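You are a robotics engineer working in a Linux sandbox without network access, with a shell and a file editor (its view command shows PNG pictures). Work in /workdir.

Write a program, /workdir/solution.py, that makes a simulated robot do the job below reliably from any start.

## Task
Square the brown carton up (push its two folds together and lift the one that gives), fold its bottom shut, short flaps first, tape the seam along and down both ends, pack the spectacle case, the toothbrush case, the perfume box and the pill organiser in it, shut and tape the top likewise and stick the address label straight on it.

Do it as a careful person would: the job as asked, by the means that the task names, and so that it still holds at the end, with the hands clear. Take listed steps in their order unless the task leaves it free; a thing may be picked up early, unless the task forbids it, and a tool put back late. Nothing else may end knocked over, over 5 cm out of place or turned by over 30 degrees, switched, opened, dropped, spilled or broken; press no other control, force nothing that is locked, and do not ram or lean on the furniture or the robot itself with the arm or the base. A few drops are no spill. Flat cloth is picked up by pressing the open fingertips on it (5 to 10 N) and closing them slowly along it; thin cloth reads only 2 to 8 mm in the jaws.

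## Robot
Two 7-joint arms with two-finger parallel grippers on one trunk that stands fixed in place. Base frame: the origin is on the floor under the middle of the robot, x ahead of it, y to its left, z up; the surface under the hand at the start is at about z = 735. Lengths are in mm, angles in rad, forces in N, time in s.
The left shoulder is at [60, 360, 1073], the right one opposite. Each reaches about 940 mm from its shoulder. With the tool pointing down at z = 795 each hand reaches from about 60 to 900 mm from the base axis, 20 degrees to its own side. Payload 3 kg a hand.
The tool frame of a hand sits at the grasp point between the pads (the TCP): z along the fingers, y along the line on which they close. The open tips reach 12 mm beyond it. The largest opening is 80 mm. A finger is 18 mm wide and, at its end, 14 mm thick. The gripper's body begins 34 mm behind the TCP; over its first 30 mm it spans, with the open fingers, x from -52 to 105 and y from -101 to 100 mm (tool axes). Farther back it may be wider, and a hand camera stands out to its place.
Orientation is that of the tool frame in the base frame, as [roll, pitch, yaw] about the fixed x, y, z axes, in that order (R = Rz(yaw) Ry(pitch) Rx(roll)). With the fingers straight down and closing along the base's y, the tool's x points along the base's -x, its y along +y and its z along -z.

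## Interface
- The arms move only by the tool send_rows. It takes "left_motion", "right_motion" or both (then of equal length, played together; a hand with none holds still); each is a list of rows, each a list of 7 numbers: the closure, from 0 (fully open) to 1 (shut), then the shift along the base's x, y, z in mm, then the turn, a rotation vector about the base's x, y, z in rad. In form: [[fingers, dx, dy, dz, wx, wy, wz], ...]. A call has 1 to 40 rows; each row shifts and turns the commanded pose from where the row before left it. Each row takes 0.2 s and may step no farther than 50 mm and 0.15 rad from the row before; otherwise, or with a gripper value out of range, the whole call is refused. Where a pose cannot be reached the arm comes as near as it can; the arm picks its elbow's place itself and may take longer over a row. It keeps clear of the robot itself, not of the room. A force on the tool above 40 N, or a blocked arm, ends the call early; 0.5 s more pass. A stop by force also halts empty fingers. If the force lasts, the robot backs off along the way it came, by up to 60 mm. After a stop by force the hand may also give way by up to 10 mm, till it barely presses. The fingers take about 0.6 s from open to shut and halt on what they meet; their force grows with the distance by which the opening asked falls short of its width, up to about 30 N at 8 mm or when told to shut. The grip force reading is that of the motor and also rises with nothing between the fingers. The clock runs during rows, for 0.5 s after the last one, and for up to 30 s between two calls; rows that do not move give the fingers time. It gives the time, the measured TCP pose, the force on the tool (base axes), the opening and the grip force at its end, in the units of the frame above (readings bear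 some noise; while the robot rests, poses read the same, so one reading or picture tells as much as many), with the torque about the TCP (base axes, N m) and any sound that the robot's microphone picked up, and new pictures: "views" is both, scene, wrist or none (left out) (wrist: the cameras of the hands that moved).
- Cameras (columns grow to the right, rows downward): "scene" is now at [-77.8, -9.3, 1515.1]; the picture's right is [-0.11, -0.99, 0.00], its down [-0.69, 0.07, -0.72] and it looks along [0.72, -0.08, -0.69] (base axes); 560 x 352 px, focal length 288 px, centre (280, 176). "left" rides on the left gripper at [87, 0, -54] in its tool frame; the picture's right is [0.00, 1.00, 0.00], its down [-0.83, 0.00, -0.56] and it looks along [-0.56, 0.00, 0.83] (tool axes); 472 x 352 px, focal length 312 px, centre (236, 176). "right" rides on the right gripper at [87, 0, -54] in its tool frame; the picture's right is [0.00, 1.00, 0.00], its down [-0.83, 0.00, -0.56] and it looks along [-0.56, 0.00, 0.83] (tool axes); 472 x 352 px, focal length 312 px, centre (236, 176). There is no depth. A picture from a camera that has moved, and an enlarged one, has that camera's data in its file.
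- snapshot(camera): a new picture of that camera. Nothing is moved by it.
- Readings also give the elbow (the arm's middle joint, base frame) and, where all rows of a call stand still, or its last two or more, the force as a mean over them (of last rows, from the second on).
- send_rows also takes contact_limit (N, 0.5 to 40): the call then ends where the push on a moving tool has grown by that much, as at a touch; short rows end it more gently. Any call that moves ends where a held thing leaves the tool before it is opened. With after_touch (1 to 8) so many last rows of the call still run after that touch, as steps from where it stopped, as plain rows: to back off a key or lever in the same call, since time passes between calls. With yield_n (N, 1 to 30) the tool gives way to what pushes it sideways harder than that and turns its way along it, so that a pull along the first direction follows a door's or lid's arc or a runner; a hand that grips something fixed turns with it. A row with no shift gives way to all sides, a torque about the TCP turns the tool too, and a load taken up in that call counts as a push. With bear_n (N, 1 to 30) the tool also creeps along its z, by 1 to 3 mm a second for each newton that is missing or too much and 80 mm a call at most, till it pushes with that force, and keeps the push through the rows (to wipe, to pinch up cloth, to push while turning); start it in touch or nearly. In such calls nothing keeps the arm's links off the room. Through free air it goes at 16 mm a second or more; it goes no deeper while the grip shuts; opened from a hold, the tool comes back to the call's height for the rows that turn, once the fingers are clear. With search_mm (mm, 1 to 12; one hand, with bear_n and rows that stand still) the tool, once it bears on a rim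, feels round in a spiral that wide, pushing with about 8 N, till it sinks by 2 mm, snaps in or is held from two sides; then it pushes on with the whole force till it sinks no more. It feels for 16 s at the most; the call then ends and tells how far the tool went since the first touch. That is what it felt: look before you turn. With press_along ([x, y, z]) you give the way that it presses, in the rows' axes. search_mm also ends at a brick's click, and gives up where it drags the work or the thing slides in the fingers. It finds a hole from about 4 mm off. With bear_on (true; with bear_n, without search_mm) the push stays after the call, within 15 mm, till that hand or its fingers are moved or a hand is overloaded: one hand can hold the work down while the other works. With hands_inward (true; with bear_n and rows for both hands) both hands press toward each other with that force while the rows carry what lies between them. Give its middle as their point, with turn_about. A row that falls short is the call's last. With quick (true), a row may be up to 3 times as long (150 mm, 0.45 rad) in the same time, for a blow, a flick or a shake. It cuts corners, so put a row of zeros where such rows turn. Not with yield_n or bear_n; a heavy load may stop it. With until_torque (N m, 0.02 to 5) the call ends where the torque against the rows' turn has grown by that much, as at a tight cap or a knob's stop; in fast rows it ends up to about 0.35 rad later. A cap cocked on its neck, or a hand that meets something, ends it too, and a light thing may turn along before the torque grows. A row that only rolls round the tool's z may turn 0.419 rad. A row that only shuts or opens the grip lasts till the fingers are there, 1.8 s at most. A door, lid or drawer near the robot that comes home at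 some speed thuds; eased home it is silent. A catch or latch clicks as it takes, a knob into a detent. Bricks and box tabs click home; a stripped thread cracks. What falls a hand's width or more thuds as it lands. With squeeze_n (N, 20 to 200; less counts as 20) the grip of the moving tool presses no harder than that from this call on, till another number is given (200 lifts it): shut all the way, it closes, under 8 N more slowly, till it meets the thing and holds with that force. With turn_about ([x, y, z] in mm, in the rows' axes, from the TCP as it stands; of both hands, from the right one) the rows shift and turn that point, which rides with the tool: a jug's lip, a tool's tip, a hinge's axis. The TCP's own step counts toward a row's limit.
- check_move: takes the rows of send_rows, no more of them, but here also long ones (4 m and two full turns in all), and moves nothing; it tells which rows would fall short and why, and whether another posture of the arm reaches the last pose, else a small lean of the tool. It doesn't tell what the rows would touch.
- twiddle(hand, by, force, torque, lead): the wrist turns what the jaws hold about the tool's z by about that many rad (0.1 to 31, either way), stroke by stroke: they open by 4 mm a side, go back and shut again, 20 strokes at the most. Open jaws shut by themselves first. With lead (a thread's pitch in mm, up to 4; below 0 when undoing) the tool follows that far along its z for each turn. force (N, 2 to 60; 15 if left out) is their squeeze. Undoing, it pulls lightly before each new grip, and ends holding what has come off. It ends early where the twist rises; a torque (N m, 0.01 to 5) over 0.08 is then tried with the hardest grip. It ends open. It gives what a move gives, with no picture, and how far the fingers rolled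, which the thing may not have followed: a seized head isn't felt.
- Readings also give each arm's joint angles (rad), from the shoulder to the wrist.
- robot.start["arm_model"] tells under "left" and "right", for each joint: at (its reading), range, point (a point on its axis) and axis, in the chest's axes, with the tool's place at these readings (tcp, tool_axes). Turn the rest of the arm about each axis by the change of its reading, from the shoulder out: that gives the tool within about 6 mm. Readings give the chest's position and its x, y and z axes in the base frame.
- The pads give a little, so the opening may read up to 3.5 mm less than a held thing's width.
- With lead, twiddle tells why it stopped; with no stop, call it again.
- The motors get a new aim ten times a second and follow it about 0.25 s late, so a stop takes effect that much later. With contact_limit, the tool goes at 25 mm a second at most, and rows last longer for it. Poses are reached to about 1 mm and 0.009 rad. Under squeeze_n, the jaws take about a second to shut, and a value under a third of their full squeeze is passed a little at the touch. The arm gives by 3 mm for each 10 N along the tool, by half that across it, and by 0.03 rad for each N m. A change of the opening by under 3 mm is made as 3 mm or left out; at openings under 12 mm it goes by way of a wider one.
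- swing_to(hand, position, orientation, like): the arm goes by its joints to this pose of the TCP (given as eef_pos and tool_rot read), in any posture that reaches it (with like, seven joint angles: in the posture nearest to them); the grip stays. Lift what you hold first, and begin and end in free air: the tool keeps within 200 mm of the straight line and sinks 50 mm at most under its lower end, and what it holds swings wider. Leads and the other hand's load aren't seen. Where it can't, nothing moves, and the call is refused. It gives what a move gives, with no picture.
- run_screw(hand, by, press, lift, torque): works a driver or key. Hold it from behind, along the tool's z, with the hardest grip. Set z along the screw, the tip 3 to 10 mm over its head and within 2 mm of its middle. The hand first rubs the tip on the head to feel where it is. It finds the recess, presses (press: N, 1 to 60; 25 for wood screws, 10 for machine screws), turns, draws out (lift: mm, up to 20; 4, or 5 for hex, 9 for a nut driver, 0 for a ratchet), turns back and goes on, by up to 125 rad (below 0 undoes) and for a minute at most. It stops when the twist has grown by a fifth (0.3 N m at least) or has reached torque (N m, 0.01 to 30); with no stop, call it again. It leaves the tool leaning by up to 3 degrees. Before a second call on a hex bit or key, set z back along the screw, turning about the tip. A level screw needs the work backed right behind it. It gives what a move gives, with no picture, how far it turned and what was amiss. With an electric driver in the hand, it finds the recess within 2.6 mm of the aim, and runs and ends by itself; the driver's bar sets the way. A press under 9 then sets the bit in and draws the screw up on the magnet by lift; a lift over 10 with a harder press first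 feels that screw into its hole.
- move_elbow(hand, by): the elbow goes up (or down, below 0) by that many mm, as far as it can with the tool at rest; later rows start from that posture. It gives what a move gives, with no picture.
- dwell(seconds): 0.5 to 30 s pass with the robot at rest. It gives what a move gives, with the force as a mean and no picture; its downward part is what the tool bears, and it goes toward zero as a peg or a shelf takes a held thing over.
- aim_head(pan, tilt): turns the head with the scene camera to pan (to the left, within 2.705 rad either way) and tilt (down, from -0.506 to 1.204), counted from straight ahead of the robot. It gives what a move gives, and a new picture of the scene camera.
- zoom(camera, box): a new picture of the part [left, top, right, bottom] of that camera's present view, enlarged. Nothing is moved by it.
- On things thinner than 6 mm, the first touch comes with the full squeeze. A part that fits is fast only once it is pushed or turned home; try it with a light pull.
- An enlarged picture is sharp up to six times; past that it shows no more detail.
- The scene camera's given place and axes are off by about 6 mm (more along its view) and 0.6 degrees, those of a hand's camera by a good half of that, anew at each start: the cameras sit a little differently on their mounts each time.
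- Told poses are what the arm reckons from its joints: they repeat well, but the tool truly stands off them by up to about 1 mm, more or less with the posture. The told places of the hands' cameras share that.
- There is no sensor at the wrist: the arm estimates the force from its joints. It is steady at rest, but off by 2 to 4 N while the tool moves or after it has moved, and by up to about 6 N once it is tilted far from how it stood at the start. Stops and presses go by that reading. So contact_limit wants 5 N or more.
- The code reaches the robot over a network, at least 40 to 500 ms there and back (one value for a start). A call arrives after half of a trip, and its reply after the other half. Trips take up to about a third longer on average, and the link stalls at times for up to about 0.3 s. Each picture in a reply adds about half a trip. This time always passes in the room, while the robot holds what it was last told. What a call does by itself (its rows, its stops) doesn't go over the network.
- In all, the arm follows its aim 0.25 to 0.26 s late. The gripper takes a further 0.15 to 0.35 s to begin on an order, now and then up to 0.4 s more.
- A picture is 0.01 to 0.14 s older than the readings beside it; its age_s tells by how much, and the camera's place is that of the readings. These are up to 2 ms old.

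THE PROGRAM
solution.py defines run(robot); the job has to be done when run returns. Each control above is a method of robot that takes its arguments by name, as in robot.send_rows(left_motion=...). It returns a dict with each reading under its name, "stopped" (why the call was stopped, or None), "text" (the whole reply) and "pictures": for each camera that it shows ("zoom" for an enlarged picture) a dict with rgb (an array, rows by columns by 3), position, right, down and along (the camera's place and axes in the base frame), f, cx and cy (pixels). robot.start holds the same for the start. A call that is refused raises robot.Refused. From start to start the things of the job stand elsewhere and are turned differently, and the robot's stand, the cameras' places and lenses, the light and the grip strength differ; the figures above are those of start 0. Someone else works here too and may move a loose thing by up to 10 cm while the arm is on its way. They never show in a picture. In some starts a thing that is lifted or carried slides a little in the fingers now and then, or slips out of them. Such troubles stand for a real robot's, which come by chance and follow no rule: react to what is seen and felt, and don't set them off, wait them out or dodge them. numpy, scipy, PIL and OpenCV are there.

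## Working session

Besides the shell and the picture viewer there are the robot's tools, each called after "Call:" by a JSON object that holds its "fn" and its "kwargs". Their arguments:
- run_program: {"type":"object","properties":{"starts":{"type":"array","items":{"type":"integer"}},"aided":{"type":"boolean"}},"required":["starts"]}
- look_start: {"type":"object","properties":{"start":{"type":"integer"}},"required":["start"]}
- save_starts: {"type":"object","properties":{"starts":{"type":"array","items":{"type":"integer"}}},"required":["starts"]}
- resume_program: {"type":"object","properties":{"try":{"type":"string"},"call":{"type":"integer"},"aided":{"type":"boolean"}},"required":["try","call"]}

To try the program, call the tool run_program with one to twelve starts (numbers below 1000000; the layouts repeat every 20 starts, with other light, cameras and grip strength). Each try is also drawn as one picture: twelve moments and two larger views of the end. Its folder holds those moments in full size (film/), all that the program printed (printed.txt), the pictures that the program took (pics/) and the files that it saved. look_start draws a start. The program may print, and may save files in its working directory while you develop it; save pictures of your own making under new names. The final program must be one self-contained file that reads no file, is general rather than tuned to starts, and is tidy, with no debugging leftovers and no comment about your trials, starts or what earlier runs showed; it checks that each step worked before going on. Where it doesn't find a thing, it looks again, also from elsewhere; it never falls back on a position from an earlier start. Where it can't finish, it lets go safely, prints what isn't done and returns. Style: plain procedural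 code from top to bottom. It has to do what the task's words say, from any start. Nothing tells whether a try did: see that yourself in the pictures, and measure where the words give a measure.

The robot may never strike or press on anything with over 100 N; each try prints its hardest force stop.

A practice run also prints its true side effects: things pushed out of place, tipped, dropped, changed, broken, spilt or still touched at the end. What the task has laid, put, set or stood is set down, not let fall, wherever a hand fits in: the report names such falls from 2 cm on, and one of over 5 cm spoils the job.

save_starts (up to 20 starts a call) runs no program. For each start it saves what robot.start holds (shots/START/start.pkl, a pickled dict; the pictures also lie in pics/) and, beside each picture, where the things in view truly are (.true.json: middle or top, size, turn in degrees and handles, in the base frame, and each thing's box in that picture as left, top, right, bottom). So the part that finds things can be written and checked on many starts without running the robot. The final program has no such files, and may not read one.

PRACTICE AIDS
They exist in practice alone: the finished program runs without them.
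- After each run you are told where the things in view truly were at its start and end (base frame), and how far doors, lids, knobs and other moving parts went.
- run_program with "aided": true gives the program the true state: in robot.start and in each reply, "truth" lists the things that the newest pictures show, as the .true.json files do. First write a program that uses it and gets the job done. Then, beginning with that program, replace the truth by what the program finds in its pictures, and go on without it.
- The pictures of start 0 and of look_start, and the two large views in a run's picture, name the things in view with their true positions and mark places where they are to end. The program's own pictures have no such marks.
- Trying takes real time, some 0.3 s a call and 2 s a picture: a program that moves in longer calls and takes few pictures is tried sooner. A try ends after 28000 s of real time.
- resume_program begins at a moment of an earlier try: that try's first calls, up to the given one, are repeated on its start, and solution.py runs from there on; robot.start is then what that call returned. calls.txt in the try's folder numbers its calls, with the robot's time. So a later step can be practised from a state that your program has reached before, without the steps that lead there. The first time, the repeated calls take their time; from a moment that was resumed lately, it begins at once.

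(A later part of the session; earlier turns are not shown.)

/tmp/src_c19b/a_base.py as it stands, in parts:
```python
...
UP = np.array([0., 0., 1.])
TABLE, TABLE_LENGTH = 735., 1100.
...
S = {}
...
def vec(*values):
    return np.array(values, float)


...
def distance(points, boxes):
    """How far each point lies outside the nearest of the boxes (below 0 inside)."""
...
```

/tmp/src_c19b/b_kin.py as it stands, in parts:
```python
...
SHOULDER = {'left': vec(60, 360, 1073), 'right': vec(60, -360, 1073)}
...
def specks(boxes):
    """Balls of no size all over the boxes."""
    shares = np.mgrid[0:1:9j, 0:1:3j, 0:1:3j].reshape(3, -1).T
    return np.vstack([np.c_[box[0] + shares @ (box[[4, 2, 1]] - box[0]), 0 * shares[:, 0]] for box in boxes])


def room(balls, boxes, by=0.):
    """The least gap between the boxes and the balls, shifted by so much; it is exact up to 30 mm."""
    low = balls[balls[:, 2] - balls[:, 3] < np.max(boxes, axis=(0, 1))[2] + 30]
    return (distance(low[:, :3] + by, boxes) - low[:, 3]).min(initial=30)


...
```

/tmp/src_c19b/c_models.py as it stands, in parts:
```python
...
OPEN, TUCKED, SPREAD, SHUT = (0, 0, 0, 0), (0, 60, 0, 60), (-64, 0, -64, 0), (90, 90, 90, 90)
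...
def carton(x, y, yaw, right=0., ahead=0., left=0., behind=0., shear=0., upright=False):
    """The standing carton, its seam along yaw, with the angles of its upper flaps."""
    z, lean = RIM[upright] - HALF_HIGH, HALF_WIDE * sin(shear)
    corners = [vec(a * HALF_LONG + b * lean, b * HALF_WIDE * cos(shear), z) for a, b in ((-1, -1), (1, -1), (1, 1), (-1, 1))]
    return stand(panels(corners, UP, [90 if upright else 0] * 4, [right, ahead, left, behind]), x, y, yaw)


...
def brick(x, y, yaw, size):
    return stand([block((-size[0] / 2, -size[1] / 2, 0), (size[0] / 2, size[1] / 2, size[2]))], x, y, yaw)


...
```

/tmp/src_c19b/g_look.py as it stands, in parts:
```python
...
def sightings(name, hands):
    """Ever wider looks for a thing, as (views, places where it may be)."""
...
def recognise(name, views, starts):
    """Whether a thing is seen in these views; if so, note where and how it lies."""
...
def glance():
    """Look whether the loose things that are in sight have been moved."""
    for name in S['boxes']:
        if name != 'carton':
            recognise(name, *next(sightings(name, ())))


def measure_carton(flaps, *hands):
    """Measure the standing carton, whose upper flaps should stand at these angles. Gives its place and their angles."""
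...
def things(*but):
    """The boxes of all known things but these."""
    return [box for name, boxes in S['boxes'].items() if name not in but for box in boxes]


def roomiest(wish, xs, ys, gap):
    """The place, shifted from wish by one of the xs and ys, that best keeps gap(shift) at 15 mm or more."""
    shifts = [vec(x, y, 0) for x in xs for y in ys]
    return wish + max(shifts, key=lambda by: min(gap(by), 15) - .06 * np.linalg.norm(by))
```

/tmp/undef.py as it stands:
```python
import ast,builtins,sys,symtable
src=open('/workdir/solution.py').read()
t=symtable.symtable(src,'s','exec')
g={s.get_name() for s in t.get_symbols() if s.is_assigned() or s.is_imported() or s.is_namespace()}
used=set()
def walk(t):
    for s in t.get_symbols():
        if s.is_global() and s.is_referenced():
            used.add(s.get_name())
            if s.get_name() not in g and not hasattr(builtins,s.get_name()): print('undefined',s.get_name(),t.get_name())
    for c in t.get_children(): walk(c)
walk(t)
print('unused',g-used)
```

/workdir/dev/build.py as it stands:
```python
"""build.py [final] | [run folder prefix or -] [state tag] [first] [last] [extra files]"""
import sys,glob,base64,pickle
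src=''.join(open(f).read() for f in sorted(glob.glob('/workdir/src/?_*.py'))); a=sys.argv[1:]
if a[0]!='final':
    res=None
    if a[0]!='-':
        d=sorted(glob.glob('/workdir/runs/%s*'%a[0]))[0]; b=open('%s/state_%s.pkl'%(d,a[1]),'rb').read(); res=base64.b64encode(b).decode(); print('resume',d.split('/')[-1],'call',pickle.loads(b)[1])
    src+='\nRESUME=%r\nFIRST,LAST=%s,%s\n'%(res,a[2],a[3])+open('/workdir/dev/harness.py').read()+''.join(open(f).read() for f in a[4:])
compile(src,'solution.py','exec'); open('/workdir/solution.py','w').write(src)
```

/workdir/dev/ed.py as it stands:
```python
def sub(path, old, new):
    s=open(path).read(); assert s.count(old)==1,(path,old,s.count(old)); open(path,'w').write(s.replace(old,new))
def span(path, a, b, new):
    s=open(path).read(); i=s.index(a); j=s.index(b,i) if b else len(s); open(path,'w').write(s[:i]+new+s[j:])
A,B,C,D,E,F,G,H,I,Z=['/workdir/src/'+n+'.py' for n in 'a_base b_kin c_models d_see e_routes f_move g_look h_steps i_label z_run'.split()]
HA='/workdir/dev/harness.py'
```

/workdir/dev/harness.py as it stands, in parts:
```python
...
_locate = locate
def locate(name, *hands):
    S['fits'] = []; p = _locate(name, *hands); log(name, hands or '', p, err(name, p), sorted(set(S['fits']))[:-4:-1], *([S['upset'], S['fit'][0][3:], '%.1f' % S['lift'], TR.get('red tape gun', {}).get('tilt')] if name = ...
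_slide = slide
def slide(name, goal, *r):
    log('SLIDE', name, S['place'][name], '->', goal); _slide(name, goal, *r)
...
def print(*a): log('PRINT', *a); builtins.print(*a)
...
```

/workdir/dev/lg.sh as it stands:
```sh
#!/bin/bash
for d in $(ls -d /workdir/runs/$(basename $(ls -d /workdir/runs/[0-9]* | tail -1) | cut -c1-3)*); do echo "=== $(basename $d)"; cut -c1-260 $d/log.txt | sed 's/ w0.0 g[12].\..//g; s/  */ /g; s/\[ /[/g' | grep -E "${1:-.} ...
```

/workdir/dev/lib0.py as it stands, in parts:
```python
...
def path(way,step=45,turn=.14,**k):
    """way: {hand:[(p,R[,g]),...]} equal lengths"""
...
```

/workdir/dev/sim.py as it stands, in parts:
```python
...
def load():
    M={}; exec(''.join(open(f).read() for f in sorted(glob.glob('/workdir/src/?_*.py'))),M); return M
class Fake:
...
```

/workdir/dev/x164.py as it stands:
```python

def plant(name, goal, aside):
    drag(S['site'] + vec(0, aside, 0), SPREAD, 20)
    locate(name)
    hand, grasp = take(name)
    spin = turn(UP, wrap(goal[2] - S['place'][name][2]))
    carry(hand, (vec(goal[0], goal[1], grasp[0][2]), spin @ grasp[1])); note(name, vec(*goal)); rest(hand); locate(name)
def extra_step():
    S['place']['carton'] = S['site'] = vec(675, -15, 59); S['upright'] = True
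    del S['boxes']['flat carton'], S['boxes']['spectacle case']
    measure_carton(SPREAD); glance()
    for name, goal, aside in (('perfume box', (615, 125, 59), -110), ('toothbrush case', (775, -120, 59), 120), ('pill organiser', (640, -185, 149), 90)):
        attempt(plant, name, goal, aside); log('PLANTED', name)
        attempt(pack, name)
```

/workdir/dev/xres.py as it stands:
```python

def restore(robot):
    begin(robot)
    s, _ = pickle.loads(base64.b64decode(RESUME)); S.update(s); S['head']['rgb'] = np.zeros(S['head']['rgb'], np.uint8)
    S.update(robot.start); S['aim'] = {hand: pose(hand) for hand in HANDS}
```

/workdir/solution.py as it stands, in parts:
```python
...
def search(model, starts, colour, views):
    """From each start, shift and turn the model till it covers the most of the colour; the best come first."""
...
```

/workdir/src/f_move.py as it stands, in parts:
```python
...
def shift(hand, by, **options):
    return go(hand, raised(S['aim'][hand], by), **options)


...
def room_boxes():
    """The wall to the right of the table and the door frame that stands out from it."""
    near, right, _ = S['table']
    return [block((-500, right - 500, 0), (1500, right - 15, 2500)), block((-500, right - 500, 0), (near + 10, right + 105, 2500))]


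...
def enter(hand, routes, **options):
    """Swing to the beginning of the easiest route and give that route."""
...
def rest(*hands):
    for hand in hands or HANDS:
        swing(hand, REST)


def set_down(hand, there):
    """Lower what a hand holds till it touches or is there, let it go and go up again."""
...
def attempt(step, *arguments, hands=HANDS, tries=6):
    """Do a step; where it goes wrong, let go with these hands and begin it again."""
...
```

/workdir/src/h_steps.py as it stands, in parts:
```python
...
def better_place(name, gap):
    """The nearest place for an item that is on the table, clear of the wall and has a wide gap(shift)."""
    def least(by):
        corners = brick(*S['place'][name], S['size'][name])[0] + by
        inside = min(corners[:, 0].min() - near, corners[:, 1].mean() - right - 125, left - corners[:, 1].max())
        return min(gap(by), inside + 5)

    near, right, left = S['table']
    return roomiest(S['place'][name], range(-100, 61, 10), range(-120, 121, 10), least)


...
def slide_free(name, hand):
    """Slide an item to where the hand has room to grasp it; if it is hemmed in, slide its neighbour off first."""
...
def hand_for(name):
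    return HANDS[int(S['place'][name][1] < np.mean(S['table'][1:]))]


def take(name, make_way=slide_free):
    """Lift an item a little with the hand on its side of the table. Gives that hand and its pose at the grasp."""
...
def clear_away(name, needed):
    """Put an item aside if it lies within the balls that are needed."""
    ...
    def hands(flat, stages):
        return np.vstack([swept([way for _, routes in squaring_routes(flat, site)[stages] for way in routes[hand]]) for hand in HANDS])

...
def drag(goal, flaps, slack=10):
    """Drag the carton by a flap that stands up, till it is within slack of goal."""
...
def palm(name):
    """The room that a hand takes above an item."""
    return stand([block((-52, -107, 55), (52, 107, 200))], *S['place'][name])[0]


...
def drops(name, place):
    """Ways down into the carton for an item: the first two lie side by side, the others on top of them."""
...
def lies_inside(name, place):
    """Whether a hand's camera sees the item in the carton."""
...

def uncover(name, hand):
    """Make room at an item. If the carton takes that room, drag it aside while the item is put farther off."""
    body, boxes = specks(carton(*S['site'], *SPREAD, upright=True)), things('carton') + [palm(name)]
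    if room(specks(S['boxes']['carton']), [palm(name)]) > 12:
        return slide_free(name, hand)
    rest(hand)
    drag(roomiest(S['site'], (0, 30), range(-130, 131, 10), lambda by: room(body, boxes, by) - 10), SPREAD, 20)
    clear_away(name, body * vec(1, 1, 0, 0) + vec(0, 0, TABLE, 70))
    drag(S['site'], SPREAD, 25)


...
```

```bash
cd /workdir && python3 - <<'X'
exec(open('/workdir/dev/ed.py').read())
sub(G,'''def locate(name, *hands):
    """Find a thing on the table with the head camera and those of these hands."""
    if not any(recognise(name, *sighting) for sighting in sightings(name, hands)):
''','''def found(name, *hands):
    """Whether a thing is seen on the table, with the head camera and those of these hands."""
    return any(recognise(name, *sighting) for sighting in sightings(name, hands))


def locate(name, *hands):
    if not found(name, *hands):
''')
span(H,'def uncover(name, hand):',None,'''def uncover(name):
    """Drag the carton aside while an item that it hides or hems in is put farther off."""
    side = np.sign(S['site'][1] - S['place'][name][1])
    body, aside = specks(carton(*S['site'], *SPREAD, upright=True)), vec(0, 130 * side, 0)
    goal = roomiest(S['site'] + aside, [0], -side * np.arange(0, 81, 10), lambda by: room(body, things('carton', name), aside + by))
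    drag(goal, SPREAD, 20)
    locate(name)
    clear_away(name, body * vec(1, 1, 0, 0) + vec(0, 0, TABLE, 70))
    drag(S['site'], SPREAD, 25)


def pack(name):
    def gap():
        return room(specks(S['boxes']['carton']), [palm(name)])

    def make_way(name, hand):
        rest(hand)
        return uncover(name) if gap() < 12 else slide_free(name, hand)

    place, _ = drag(S['site'], SPREAD, 25)
    if name not in S['boxes'] and lies_inside(name, place):
        return
    if not found(name) or gap() < -30:
        uncover(name)
    hand, _ = take(name, make_way)
    place = S['place']['carton']
    shift(hand, 170 * UP)
    set_down(hand, enter(hand, drops(name, place))[1])
    if not lies_inside(name, place):
        raise RuntimeError('the %s is not in the carton' % name)


''')
X
python3 dev/build.py 165_start164 1 0 0 dev/xres.py dev/x164.py
```

```text
resume 165_start164 call 37
```

Call:
{"fn": "resume_program", "kwargs": {"try": "167_start164", "call": 241, "aided": true}}

```text
start 164: the program ran to its end; ended at 1155 s after 406 calls; force stops 0; side effects: none; picture: runs/169_start164/film.png
truly, at the start (base frame, mm): brown carton middle [705.0, 61.0, 737.0], turned -91.0 degrees; spectacle case middle [610.0, 357.0, 752.0], turned -79.0 degrees; brown carton inside top [660.0, 62.0, 823.0], turned -91.0 degrees; toothbrush case middle [692.0, -372.0, 748.0], turned -92.0 degrees; perfume box middle [723.0, 288.0, 753.0], turned -150.0 degrees; pill organiser middle [628.0, -419.0, 746.0], turned -95.0 degrees; address label middle [882.0, 314.0, 810.0], turned -84.0 degrees; brown carton back bottom flap middle [607.0, -107.0, 747.0], turned to 0.0 degrees (shut 90.0, open 0.0); brown carton back wall middle [701.0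, -109.0, 747.0], turned to 178.0 degrees (shut 90.0, open 0.0); brown carton front bottom flap middle [611.0, 63.0, 737.0], turned to 0.0 degrees (shut 90.0, open 0.0); brown carton left bottom flap middle [616.0, 98.0, 744.0], turned to 0.0 degrees (shut 90.0, open 0.0); brown carton back top flap middle [795.0, -111.0, 747.0], turned to 0.0 degrees (shut 90.0, open 0.0); brown carton left wall middle [706.0, 96.0, 744.0], turned to 2.0 degrees (shut 90.0, open 0.0); brown carton front top flap middle [799.0, 59.0, 737.0], turned to 0.0 degrees (shut 90.0, open 0.0); brown carton left top flap middle [796.0, 94.0, 744.0], turned to 0.0 degrees (shut 90.0, open 0.0); label feeder middle [908.0, 316.0, 772.0], turned -84.0 degrees
truly, at the end (base frame, mm): brown carton middle [751.0, -61.0, 787.0], turned -121.0 degrees; spectacle case middle [707.0, -49.0, 759.0], turned -121.0 degrees; brown carton inside top [676.0, -16.0, 743.0], turned -121.0 degrees; toothbrush case middle [720.0, -28.0, 789.0], turned -119.0 degrees; perfume box middle [640.0, 15.0, 759.0], turned -122.0 degrees; pill organiser middle [646.0, 14.0, 788.0], turned 58.0 degrees; address label middle [882.0, 314.0, 810.0], turned -84.0 degrees
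truly, parts that move: brown carton back bottom flap turns from 90 (shut) to 0 (open) degrees: 0 at the start, 0 to 90.2 on the way, 90 at the end; brown carton back wall turns from 90 (shut) to 0 (open) degrees: 178 at the start, 90 to 178 on the way, 90 at the end; brown carton front bottom flap turns from 90 (shut) to 0 (open) degrees: 0 at the start, 0 to 90.2 on the way, 90 at the end; brown carton left bottom flap turns from 90 (shut) to 0 (open) degrees: 0 at the start, 0 to 89.9 on the way, 89.7 at the end; brown carton back top flap turns from 90 (shut) to 0 (open) degrees: 0 at the start, -70.7 to 0 on the way, -60.5 at the end; brown carton left wall turns from 90 (shut) to 0 (open) degrees: 2 at the start, 2 to 90 on the way, 90 at the end; brown carton front top flap turns from 90 (shut) to 0 (open) degrees: 0 at the start, -72.6 to 0 on the way, -64.4 at the end; brown carton left top flap turns from 90 (shut) to 0 (open) degrees: 0 at the start, 0 to 0 on the way, -0 at the end
Trying again, because a move was stopped: stopped in row 4 (left hand): the held thing left the tool; the commanded pose is now the measured one
Trying again, because the fingers missed the perfume box
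Trying again, because there is no room for the toothbrush case
```

```bash
cd /workdir && dev/lg.sh | sed -n '/PLANTED tooth/,$p' | grep -v "touch" | sed 's/ err.*//' | cut -c1-100 | awk '{k=$2 $3 $4; if ($2!="carton" || k!=p) print; p=k}' | head -70
```

```text
[186] PLANTED toothbrush case
[187] carton [673.8 106. 59. -60.2 -0.4 -59.8 1.3 -0.7]
[190] carton [673.9 106.2 59.1 -66.8 -0.3 -59.7 -0.3 -0.8]
[197] carton [674.9 -14.9 59.1 -60. 0.4 -59.7 0.3 -0.7]
[199] carton [674.8 -15. 59.1 -59.9 0.2 -59.8 0.7 -0.8]
[202] carton [674.9 -14.7 59.1 -60. 0.4 -59.7 -0.2 -0.8]
[209] carton [675.1 113.9 58.7 -60.2 -0.3 -59.8 0.4 -0.8]
[210] toothbrush case [774.9 -118.9 59.1]
[214] toothbrush case ('right',) [773.3 -119.2 59.2]
[225] toothbrush case ('right',) [836.8 -220.4 58.9]
[230] toothbrush case ('right',) [836.8 -220.4 58.9]
[234] send_rows right hand out of reach, approached as far as the arm can: row 2 (row 2: the arm is 
[234] MISS right [-14.8 -4.1 0.1] F [0.7, 0.6, -0.4] [0.164, 1.398, 0.07, 0.447, -0.072, 1.299, -0.8
[235] MISS right [-16.5 -4.4 -0.5] F [1.1, 0.8, 0.5] [0.169, 1.442, 0.051, 0.424, -0.052, 1.274, -0.
[236] send_rows right hand out of reach, approached as far as the arm can: row 2 (row 2: the arm is 
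[236] MISS right [-16.8 -4.2 32. ] F [0.0, 0.6, 0.7] [0.169, 1.414, 0.045, 0.483, -0.047, 1.243, -0.
[237] MISS right [-16.8 -4.2 32. ] F [0.0, 0.6, 1.2] [0.169, 1.414, 0.045, 0.483, -0.049, 1.243, -0.
[238] MISS right [-17.1 -4.3 31.7] F [-0.1, -0.2, 1.8] [0.175, 1.227, 0.017, 0.679, -0.017, 1.236, -
[239] MISS right [-17.3 -4.8 31.2] F [-0.9, 0.4, -0.2] [0.173, 1.148, 0.021, 0.656, -0.019, 1.339, -
[241] toothbrush case ('right',) [849.9 -217.7 63.8]
[246] toothbrush case ('right',) [849.4 -217.6 63.5]
[257] toothbrush case ('right',) [870.3 -218.3 63.5]
[258] PRINT Trying again, because there is no room for the toothbrush case
[265] carton [675.2 113.8 58.7 -60.3 -0.4 -59.9 1.1 -0.8]
[268] carton [675.4 114.1 58.8 -67. -0.2 -59.7 -0.5 -0.9]
[275] carton [674.8 -15.6 58.9 -59.8 0.2 -59.8 1. -0.7]
[280] toothbrush case ('right',) [867.4 -217.9 64.1]
[284] toothbrush case ('right',) [870.1 -218.9 63.5]
[288] toothbrush case ('right',) [870.1 -219. 63.5]
[303] inside toothbrush case True
[304] carton [670.5 -11.2 57.6 -60. 0.1 -59.6 0.5 -0.8]
[307] carton [670.5 -11.1 57.6 -60.3 0.2 -59.7 -0.5 -0.9]
[314] carton [675.5 73.6 58.5 -59.9 0. -59.7 2.7 -0.6]
[315] pill organiser [628. -419.8 85.3]
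[320] pill organiser ('right',) [627.8 -417.9 85.4]
[334] pill organiser [638.2 -183.1 149.1]
[334] PLANTED pill organiser
[335] carton [675.5 73.7 58.5 -59.8 -0. -59.8 2.6 -0.6]
[345] carton [674.3 -14.6 59. -59.9 0.2 -59.6 0.6 -0.7]
[347] carton [674.4 -14.6 59. -59.8 0.2 -59.5 0.7 -0.7]
[350] carton [674.4 -14.5 59. -59.9 0.3 -59.5 0.3 -0.8]
[357] carton [674.8 113.8 58.7 -60. -0.4 -59.7 1.1 -0.8]
[358] pill organiser [638.5 -183.3 149.1]
[362] pill organiser ('right',) [638.3 -183.2 149.1]
[373] pill organiser ('right',) [629.2 -253.2 148.7]
[375] carton [674.6 113.9 58.7 -60.1 -0.4 -59.6 1.2 -0.8]
[378] carton [674.8 114.1 58.8 -67. -0.3 -59.6 -0.2 -0.9]
[385] carton [675.5 -15.5 58.9 -59.9 0.2 -59.5 0.3 -0.8]
[389] pill organiser ('right',) [629.3 -252.9 148.7]
[406] inside pill organiser True
```

```bash
cd /workdir && python3 - <<'X'
exec(open('/workdir/dev/ed.py').read())
sub(H,'''that is on the table, clear of the wall and has a wide gap(shift)."""''','''that is on the table, in reach, clear of the wall and has a wide gap(shift)."""''')
sub(H,'''        return min(gap(by), inside + 5)
''','''        return min(gap(by), inside + 5, 780 - np.linalg.norm((corners.mean(0) - SHOULDER[hand_for(name)])[:2]))
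''')
X
cat > dev/x170.py <<'X'

def extra_step():
    S['home'] = S['place']['tape gun']; S['place']['carton'] = vec(690, -70, 130); S['beside'] = False
    del S['boxes']['flat carton']
    measure_carton(SHUT); glance()
    attempt(take_gun, hands=['right']); attempt(put_gun_back, hands=['right'])
X
printf '\ndef slide_gun_free(needed): return False\n' > dev/xnogun.py
python3 dev/build.py 165_start170 1 0 0 dev/xres.py dev/x170.py
```

```text
resume 165_start170 call 36
```

Call:
{"fn": "resume_program", "kwargs": {"try": "164_start170", "call": 191, "aided": true}}

```text
start 170: the program ran to its end; ended at 523 s after 62 calls; force stops 0; side effects: lp carton back bottom is still touched; lp carton front bottom is still touched; picture: runs/170_start170/film.png
truly, at the start (base frame, mm): brown carton middle [691.0, -17.0, 737.0], turned -85.0 degrees; spectacle case middle [685.0, 354.0, 752.0], turned 160.0 degrees; brown carton inside top [647.0, -21.0, 823.0], turned -85.0 degrees; toothbrush case middle [740.0, -427.0, 748.0], turned -84.0 degrees; perfume box middle [740.0, 189.0, 753.0], turned 49.0 degrees; pill organiser middle [671.0, -442.0, 746.0], turned -92.0 degrees; address label middle [901.0, 306.0, 810.0], turned -96.0 degrees; brown carton back bottom flap middle [611.0, -194.0, 747.0], turned to 0.0 degrees (shut 90.0, open 0.0); brown carton left bottom flap middle [598.0, 10.0, 744.0], turned to 0.0 degrees (shut 90.0, open 0.0); brown carton left wall middle [688.0, 18.0, 744.0], turned to 2.0 degrees (shut 90.0, open 0.0); brown carton back wall middle [705.0, -187.0, 747.0], turned to 178.0 degrees (shut 90.0, open 0.0); brown carton front bottom flap middle [597.0, -25.0, 737.0], turned to 0.0 degrees (shut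 90.0, open 0.0); brown carton left top flap middle [778.0, 25.0, 744.0], turned to 0.0 degrees (shut 90.0, open 0.0); brown carton back top flap middle [798.0, -179.0, 747.0], turned to 0.0 degrees (shut 90.0, open 0.0); brown carton front top flap middle [784.0, -10.0, 737.0], turned to 0.0 degrees (shut 90.0, open 0.0); label feeder middle [927.0, 304.0, 772.0], turned -96.0 degrees
truly, at the end (base frame, mm): brown carton middle [644.0, -129.0, 871.0], turned -47.0 degrees; spectacle case middle [685.0, 354.0, 752.0], turned 160.0 degrees; brown carton inside top [708.0, -70.0, 916.0], turned -47.0 degrees; toothbrush case middle [738.0, -448.0, 748.0], turned -86.0 degrees; perfume box middle [740.0, 189.0, 753.0], turned 49.0 degrees; pill organiser middle [671.0, -442.0, 746.0], turned -92.0 degrees; address label middle [901.0, 306.0, 810.0], turned -96.0 degrees; brown carton left bottom flap middle [654.0, -12.0, 918.0], turned to 90.0 degrees (shut 90.0, open 0.0); brown carton back bottom flap middle [740.0, -41.0, 922.0], turned to 90.3 degrees (shut 90.0, open 0.0); brown carton front bottom flap middle [676.0, -100.0, 922.0], turned to 90.3 degrees (shut 90.0, open 0.0); brown carton left wall middle [625.0, 19.0, 871.0], turned to 89.9 degrees (shut 90.0, open 0.0); brown carton back wall middle [772.0, -11.0, 871.0], turned to 90.1 degrees (shut 90.0, open 0.0); brown carton right bottom flap middle [761.0, -128.0, 918.0], turned to 90.0 degrees (shut 90.0, open 0.0); brown carton left top flap middle [625.0, 19.0, 782.0], turned to 0.0 degrees (shut 90.0, open 0.0); brown carton back top flap middle [770.0, -12.0, 778.0], turned to 2.1 degrees (shut 90.0, open 0.0); brown carton front top flap middle [644.0, -129.0, 778.0], turned to -0.0 degrees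 (shut 90.0, open 0.0)
truly, parts that move: brown carton back bottom flap turns from 90 (shut) to 0 (open) degrees: 0 at the start, -2.6 to 90.3 on the way, 90.3 at the end; brown carton left bottom flap turns from 90 (shut) to 0 (open) degrees: 0 at the start, 0 to 98 on the way, 90 at the end; brown carton left wall turns from 90 (shut) to 0 (open) degrees: 2 at the start, 2 to 128.9 on the way, 89.9 at the end; brown carton back wall turns from 90 (shut) to 0 (open) degrees: 178 at the start, 51.1 to 178 on the way, 90.1 at the end; brown carton front bottom flap turns from 90 (shut) to 0 (open) degrees: 0 at the start, -0.7 to 90.3 on the way, 90.3 at the end; brown carton left top flap turns from 90 (shut) to 0 (open) degrees: 0 at the start, 0 to 0 on the way, 0 at the end; brown carton back top flap turns from 90 (shut) to 0 (open) degrees: 0 at the start, -0.2 to 2.4 on the way, 2.1 at the end; brown carton front top flap turns from 90 (shut) to 0 (open) degrees: 0 at the start, -0.2 to 2.8 on the way, -0 at the end
Trying again, because something was in the way of the fingers
```

```bash
cd /workdir && dev/lg.sh | sed 's/ err.*//' | cut -c1-120 | grep -v "carton \["; python3 dev/build.py 165_start170 1 0 0 dev/xres.py dev/x170.py dev/xnogun.py
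```

```text
=== 170_start170
[7] GLANCE toothbrush case [738.6 -426.8 95.5] -> [736.7 -448.6 93.4]
[7] GLANCE tape gun [872.6 -373.3 -97.7] -> [767.7 -361.1 -83.6] 
[9] tape gun [767.5 -360.5 -83.2] [0.75, 0.74, 0.24] None [] 0.0 None
[13] tape gun ('right',) [768. -360.6 -82.9]
[14] send_rows stopped in row 34 (right hand): touch
[17] toothbrush case ('right',) [736.6 -448.5 93.2]
[19] pill organiser ('right',) [669.5 -442.5 87.4]
[19] SLIDE tape gun [768. -360.6 -82.9] -> [799. -379.9 -82.9]
[23] tape gun ('right',) [774.1 -360.9 -83.6]
[27] tape gun ('right',) [773.8 -361. -83.5]
[29] send_rows stopped in row 13 (right hand): touch
[33] PRINT Trying again, because something was in the way of the fingers
[42] tape gun [793.6 -378.6 -82.9]
[46] tape gun ('right',) [794.3 -378.9 -83. ]
[49] hub 48069 0.000 true tcp [54.9 0.4 2.4] dir [92.9 17.8 -0.1] grip 25.8 F [2.2, 0.0, 2.8]
[52] hub 48010 0.004 true tcp [54.8 -0.5 1.1] dir [92.9 17.8 -0.1] grip 26.0 F [-1.1, 0.8, -4.4]
[61] tape gun ('right',) [872.3 -376.5 -97. ]
resume 165_start170 call 36
```

Call:
{"fn": "resume_program", "kwargs": {"try": "164_start170", "call": 191, "aided": true}}

```text
start 170: the program ran to its end; ended at 590 s after 97 calls; force stops 0; side effects: lp carton back bottom is still touched; lp carton front bottom is still touched; picture: runs/171_start170/film.png
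truly, at the start (base frame, mm): brown carton middle [691.0, -17.0, 737.0], turned -85.0 degrees; spectacle case middle [685.0, 354.0, 752.0], turned 160.0 degrees; brown carton inside top [647.0, -21.0, 823.0], turned -85.0 degrees; toothbrush case middle [740.0, -427.0, 748.0], turned -84.0 degrees; perfume box middle [740.0, 189.0, 753.0], turned 49.0 degrees; pill organiser middle [671.0, -442.0, 746.0], turned -92.0 degrees; address label middle [901.0, 306.0, 810.0], turned -96.0 degrees; brown carton back bottom flap middle [611.0, -194.0, 747.0], turned to 0.0 degrees (shut 90.0, open 0.0); brown carton left bottom flap middle [598.0, 10.0, 744.0], turned to 0.0 degrees (shut 90.0, open 0.0); brown carton left wall middle [688.0, 18.0, 744.0], turned to 2.0 degrees (shut 90.0, open 0.0); brown carton back wall middle [705.0, -187.0, 747.0], turned to 178.0 degrees (shut 90.0, open 0.0); brown carton front bottom flap middle [597.0, -25.0, 737.0], turned to 0.0 degrees (shut 90.0, open 0.0); brown carton left top flap middle [778.0, 25.0, 744.0], turned to 0.0 degrees (shut 90.0, open 0.0); brown carton back top flap middle [798.0, -179.0, 747.0], turned to 0.0 degrees (shut 90.0, open 0.0); brown carton front top flap middle [784.0, -10.0, 737.0], turned to 0.0 degrees (shut 90.0, open 0.0); label feeder middle [927.0, 304.0, 772.0], turned -96.0 degrees
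truly, at the end (base frame, mm): brown carton middle [645.0, -130.0, 871.0], turned -47.0 degrees; spectacle case middle [685.0, 354.0, 752.0], turned 160.0 degrees; brown carton inside top [708.0, -71.0, 916.0], turned -47.0 degrees; toothbrush case middle [713.0, -558.0, 748.0], turned -86.0 degrees; perfume box middle [740.0, 189.0, 753.0], turned 49.0 degrees; pill organiser middle [671.0, -442.0, 746.0], turned -92.0 degrees; address label middle [901.0, 306.0, 810.0], turned -96.0 degrees; brown carton left bottom flap middle [655.0, -13.0, 918.0], turned to 90.0 degrees (shut 90.0, open 0.0); brown carton back bottom flap middle [741.0, -41.0, 922.0], turned to 90.3 degrees (shut 90.0, open 0.0); brown carton front bottom flap middle [676.0, -100.0, 922.0], turned to 90.3 degrees (shut 90.0, open 0.0); brown carton left wall middle [626.0, 19.0, 871.0], turned to 89.9 degrees (shut 90.0, open 0.0); brown carton right bottom flap middle [762.0, -129.0, 918.0], turned to 90.0 degrees (shut 90.0, open 0.0); brown carton left top flap middle [626.0, 19.0, 782.0], turned to 0.0 degrees (shut 90.0, open 0.0); brown carton front top flap middle [645.0, -130.0, 778.0], turned to 0.1 degrees (shut 90.0, open 0.0); brown carton right wall middle [791.0, -160.0, 871.0], turned to 89.9 degrees (shut 90.0, open 0.0)
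truly, parts that move: brown carton back bottom flap turns from 90 (shut) to 0 (open) degrees: 0 at the start, 0 to 90.3 on the way, 90.3 at the end; brown carton left bottom flap turns from 90 (shut) to 0 (open) degrees: 0 at the start, 0 to 90 on the way, 90 at the end; brown carton left wall turns from 90 (shut) to 0 (open) degrees: 2 at the start, 2 to 89.9 on the way, 89.9 at the end; brown carton back wall turns from 90 (shut) to 0 (open) degrees: 178 at the start, 90.1 to 178 on the way, 90.1 at the end; brown carton front bottom flap turns from 90 (shut) to 0 (open) degrees: 0 at the start, 0 to 90.3 on the way, 90.3 at the end; brown carton left top flap turns from 90 (shut) to 0 (open) degrees: 0 at the start, 0 to 0 on the way, 0 at the end; brown carton back top flap turns from 90 (shut) to 0 (open) degrees: 0 at the start, 0 to 0 on the way, 0 at the end; brown carton front top flap turns from 90 (shut) to 0 (open) degrees: 0 at the start, -0.1 to 0.2 on the way, 0.1 at the end
Trying again, because the wall leaves the right arm no room
```

```bash
cd /workdir && dev/lg.sh | sed 's/ err.*//' | cut -c1-120 | grep -v "carton \["
```

```text
=== 171_start170
[7] GLANCE toothbrush case [738.6 -426.8 95.5] -> [736.7 -448.7 93.4]
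[7] GLANCE tape gun [872.6 -373.3 -97.7] -> [767.6 -361.2 -83.6] 
[9] tape gun [767.4 -360.6 -83.2] [0.77, 0.73, 0.22] None [] 0.0 None
[13] tape gun ('right',) [768. -360.7 -82.9]
[14] send_rows stopped in row 34 (right hand): touch
[17] toothbrush case ('right',) [736.3 -448.3 93.4]
[19] pill organiser ('right',) [669.6 -442.5 87.3]
[23] toothbrush case ('right',) [736.8 -447.9 93.8]
[24] send_rows stopped in row 21 (right hand): touch
[32] SLIDE toothbrush case [736.7 -448.1 93.4] -> [716.7 -558.1 93.4]
[36] toothbrush case ('right',) [739. -447.5 93.4]
[38] send_rows stopped in row 12 (right hand): touch
[41] WALL right -3
[43] WALL right 5
[44] WALL right 5
[48] toothbrush case ('right',) [713.7 -557.3 94.4]
[53] toothbrush case ('right',) [713.4 -556.9 94.4]
[57] WALL right -20
[57] PRINT Trying again, because the wall leaves the right arm no room
[58] WALL right 4
[58] WALL right 1
[77] tape gun [768.7 -360.4 -82.8]
[81] tape gun ('right',) [769.6 -360.7 -82.9]
[84] hub 47855 0.000 true tcp [54.4 0.1 2.4] dir [92.7 17.1 -0.5] grip 25.7 F [-0.4, 0.3, 3.1]
[87] hub 47989 0.004 true tcp [55.4 0. 1.8] dir [93.7 17. -0.5] grip 26.3 F [0.4, 1.2, -2.4]
[96] tape gun ('right',) [872.4 -374.4 -97.7]
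```

```bash
cd /workdir && python3 - <<'X'
exec(open('/workdir/dev/ed.py').read())
span(H,'''        corners = brick(*S['place'][name], S['size'][name])[0] + by''','''    near, right, left = S['table']
    return roomiest(S['place'][name]''','''        corners = brick(*S['place'][name], S['size'][name])[0] + by
        middle = corners.mean(0)
        inside = min(corners[:, 0].min() - near, left - corners[:, 1].max(), distance(middle, room_boxes()) - 135)
        return min(gap(by), inside + 5, 780 - np.linalg.norm((middle - SHOULDER[hand_for(name)])[:2]))

''')
sub(H,'''    near, right, left = S['table']
    return roomiest(S['place'][name]''','''    near, _, left = S['table']
    return roomiest(S['place'][name]''')
X
python3 dev/build.py final && python3 /tmp/undef.py; grep -c "left the tool\|missed the\|does not sit" runs/1[0-6]*/printed.txt | grep -v ":0" | sed 's/.*start//; s/.printed.txt//' | sort -t: -k1,1n -k2,2rn | sort -t: -k1,1n -u | tr '\n' ' '
python3 - <<'X'
import sys,time; sys.path.insert(0,'/workdir/dev')
from sim import *
import pickle,glob
M=load(); S=M['S']
for f in ('165_start170','165_start164','159_start151','159_start152'):
    S.update(pickle.load(open('/workdir/runs/%s/state_1.pkl'%f,'rb'))[0])
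    print(f,np.array(S['table']),[ (M['better_place'](n,lambda by:20)-S['place'][n])[:2] for n in M['ITEMS']])
X
```

```text
unused {'run', 'pack'}
51:2 57:1 59:1 60:1 65:1 69:1 70:1 72:1 73:1 74:1 76:2 79:2 80:2 84:1 94:4 100:1 105:1 107:1 108:2 113:1 119:1 126:1 129:2 130:1 139:1 140:2 141:2 150:1 151:2 152:3 164:2 168:1 170:3 165_start170 [ 596. -684.  420.] [array([0., 0.]), array([0., 0.]), array([0., 0.]), array([0., 0.])]
165_start164 [ 540. -636.  460.] [array([0., 0.]), array([0., 0.]), array([0., 0.]), array([10., 10.])]
159_start151 [ 544. -636.  472.] [array([0., 0.]), array([0., 0.]), array([0., 0.]), array([0., 0.])]
159_start152 [ 544. -636.  472.] [array([0., 0.]), array([0., 0.]), array([0., 0.]), array([10., 10.])]
```

```bash
cd /workdir && python3 - <<'X'
exec(open('/workdir/dev/ed.py').read())
sub(H,'''left - corners[:, 1].max(), distance(middle, room_boxes()) - 135)''','''left - corners[:, 1].max(), middle[1] - right - 125, distance(middle, room_boxes()) - 90)''')
sub(H,'''    near, _, left = S['table']
    return roomiest(S['place'][name]''','''    near, right, left = S['table']
    return roomiest(S['place'][name]''')
X
python3 dev/build.py final && python3 /tmp/undef.py
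cat > dev/e45.py <<'X'
import sys,time,pickle,glob,re,copy; sys.path.insert(0,'/workdir/dev')
from sim import *
from multiprocessing import Pool
files={}
for f in sorted(glob.glob('/workdir/runs/1[1-9]*/state_1.pkl')): files[int(re.search(r'start(\d+)',f).group(1))%20]=f
def one(k):
    out=[]
    for src in ('/tmp/solution_164.py','/workdir/solution.py'):
        M={}; exec(open(src).read(),M); S=M['S']; M['begin'](Fake(M)); st=pickle.load(open(files[k],'rb'))[0]
        S.update({a:st[a] for a in ('table','place','boxes')}); moves=[]
        def clear(name,needed):
            for _ in range(3):
                r=M['room'](needed,S['boxes'][name])
                if r>3: return
                box,others=S['boxes'][name],M['things'](name)
                g=M['better_place'](name,lambda by:min(M['room'](needed,box,-by),M['room'](M['specks'](box),others,by)-13))
                moves.append((name[:4],*(g-S['place'][name])[:2].round().astype(int).tolist())); M['note'](name,g)
            moves.append('NOROOM')
        M.update(clear_away=clear,locate=lambda n,*h:S['place'][n],slide=lambda n,g,r:M['note'](n,g))
        M['make_room'](M['vec'](*M['closing_site']()[:2],64)); out.append(moves)
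    return k,out[0],'same' if out[0]==out[1] else out[1]
with Pool(6) as p:
    for r in p.map(one,sorted(files)): print(*r)
X
python3 dev/e45.py
```

```text
unused {'pack', 'run'}
0 [('toot', 40, -40)] same
1 [('toot', 10, -40)] same
2 [('toot', -20, -30)] same
3 [('perf', 0, 30)] same
4 [] same
5 [('pill', -20, -30)] same
6 [] same
7 [('perf', -60, 50)] same
8 [('toot', -10, -30)] same
9 [] same
10 [('toot', 0, -20)] same
11 [('perf', 40, 10), ('toot', 10, -20)] same
12 [('toot', 10, -40)] same
13 [('spec', -40, 10)] same
14 [] same
15 [('toot', -30, 0)] same
16 [] same
17 [('toot', 0, -30)] same
18 [] same
19 [('pill', -10, -40)] same
```

```bash
cd /workdir && cp solution.py /tmp/solution_172.py; rm -rf /tmp/src_c19c; cp -r src /tmp/src_c19c; wc solution.py
```

```text
 2009 12914 94624 solution.py
```

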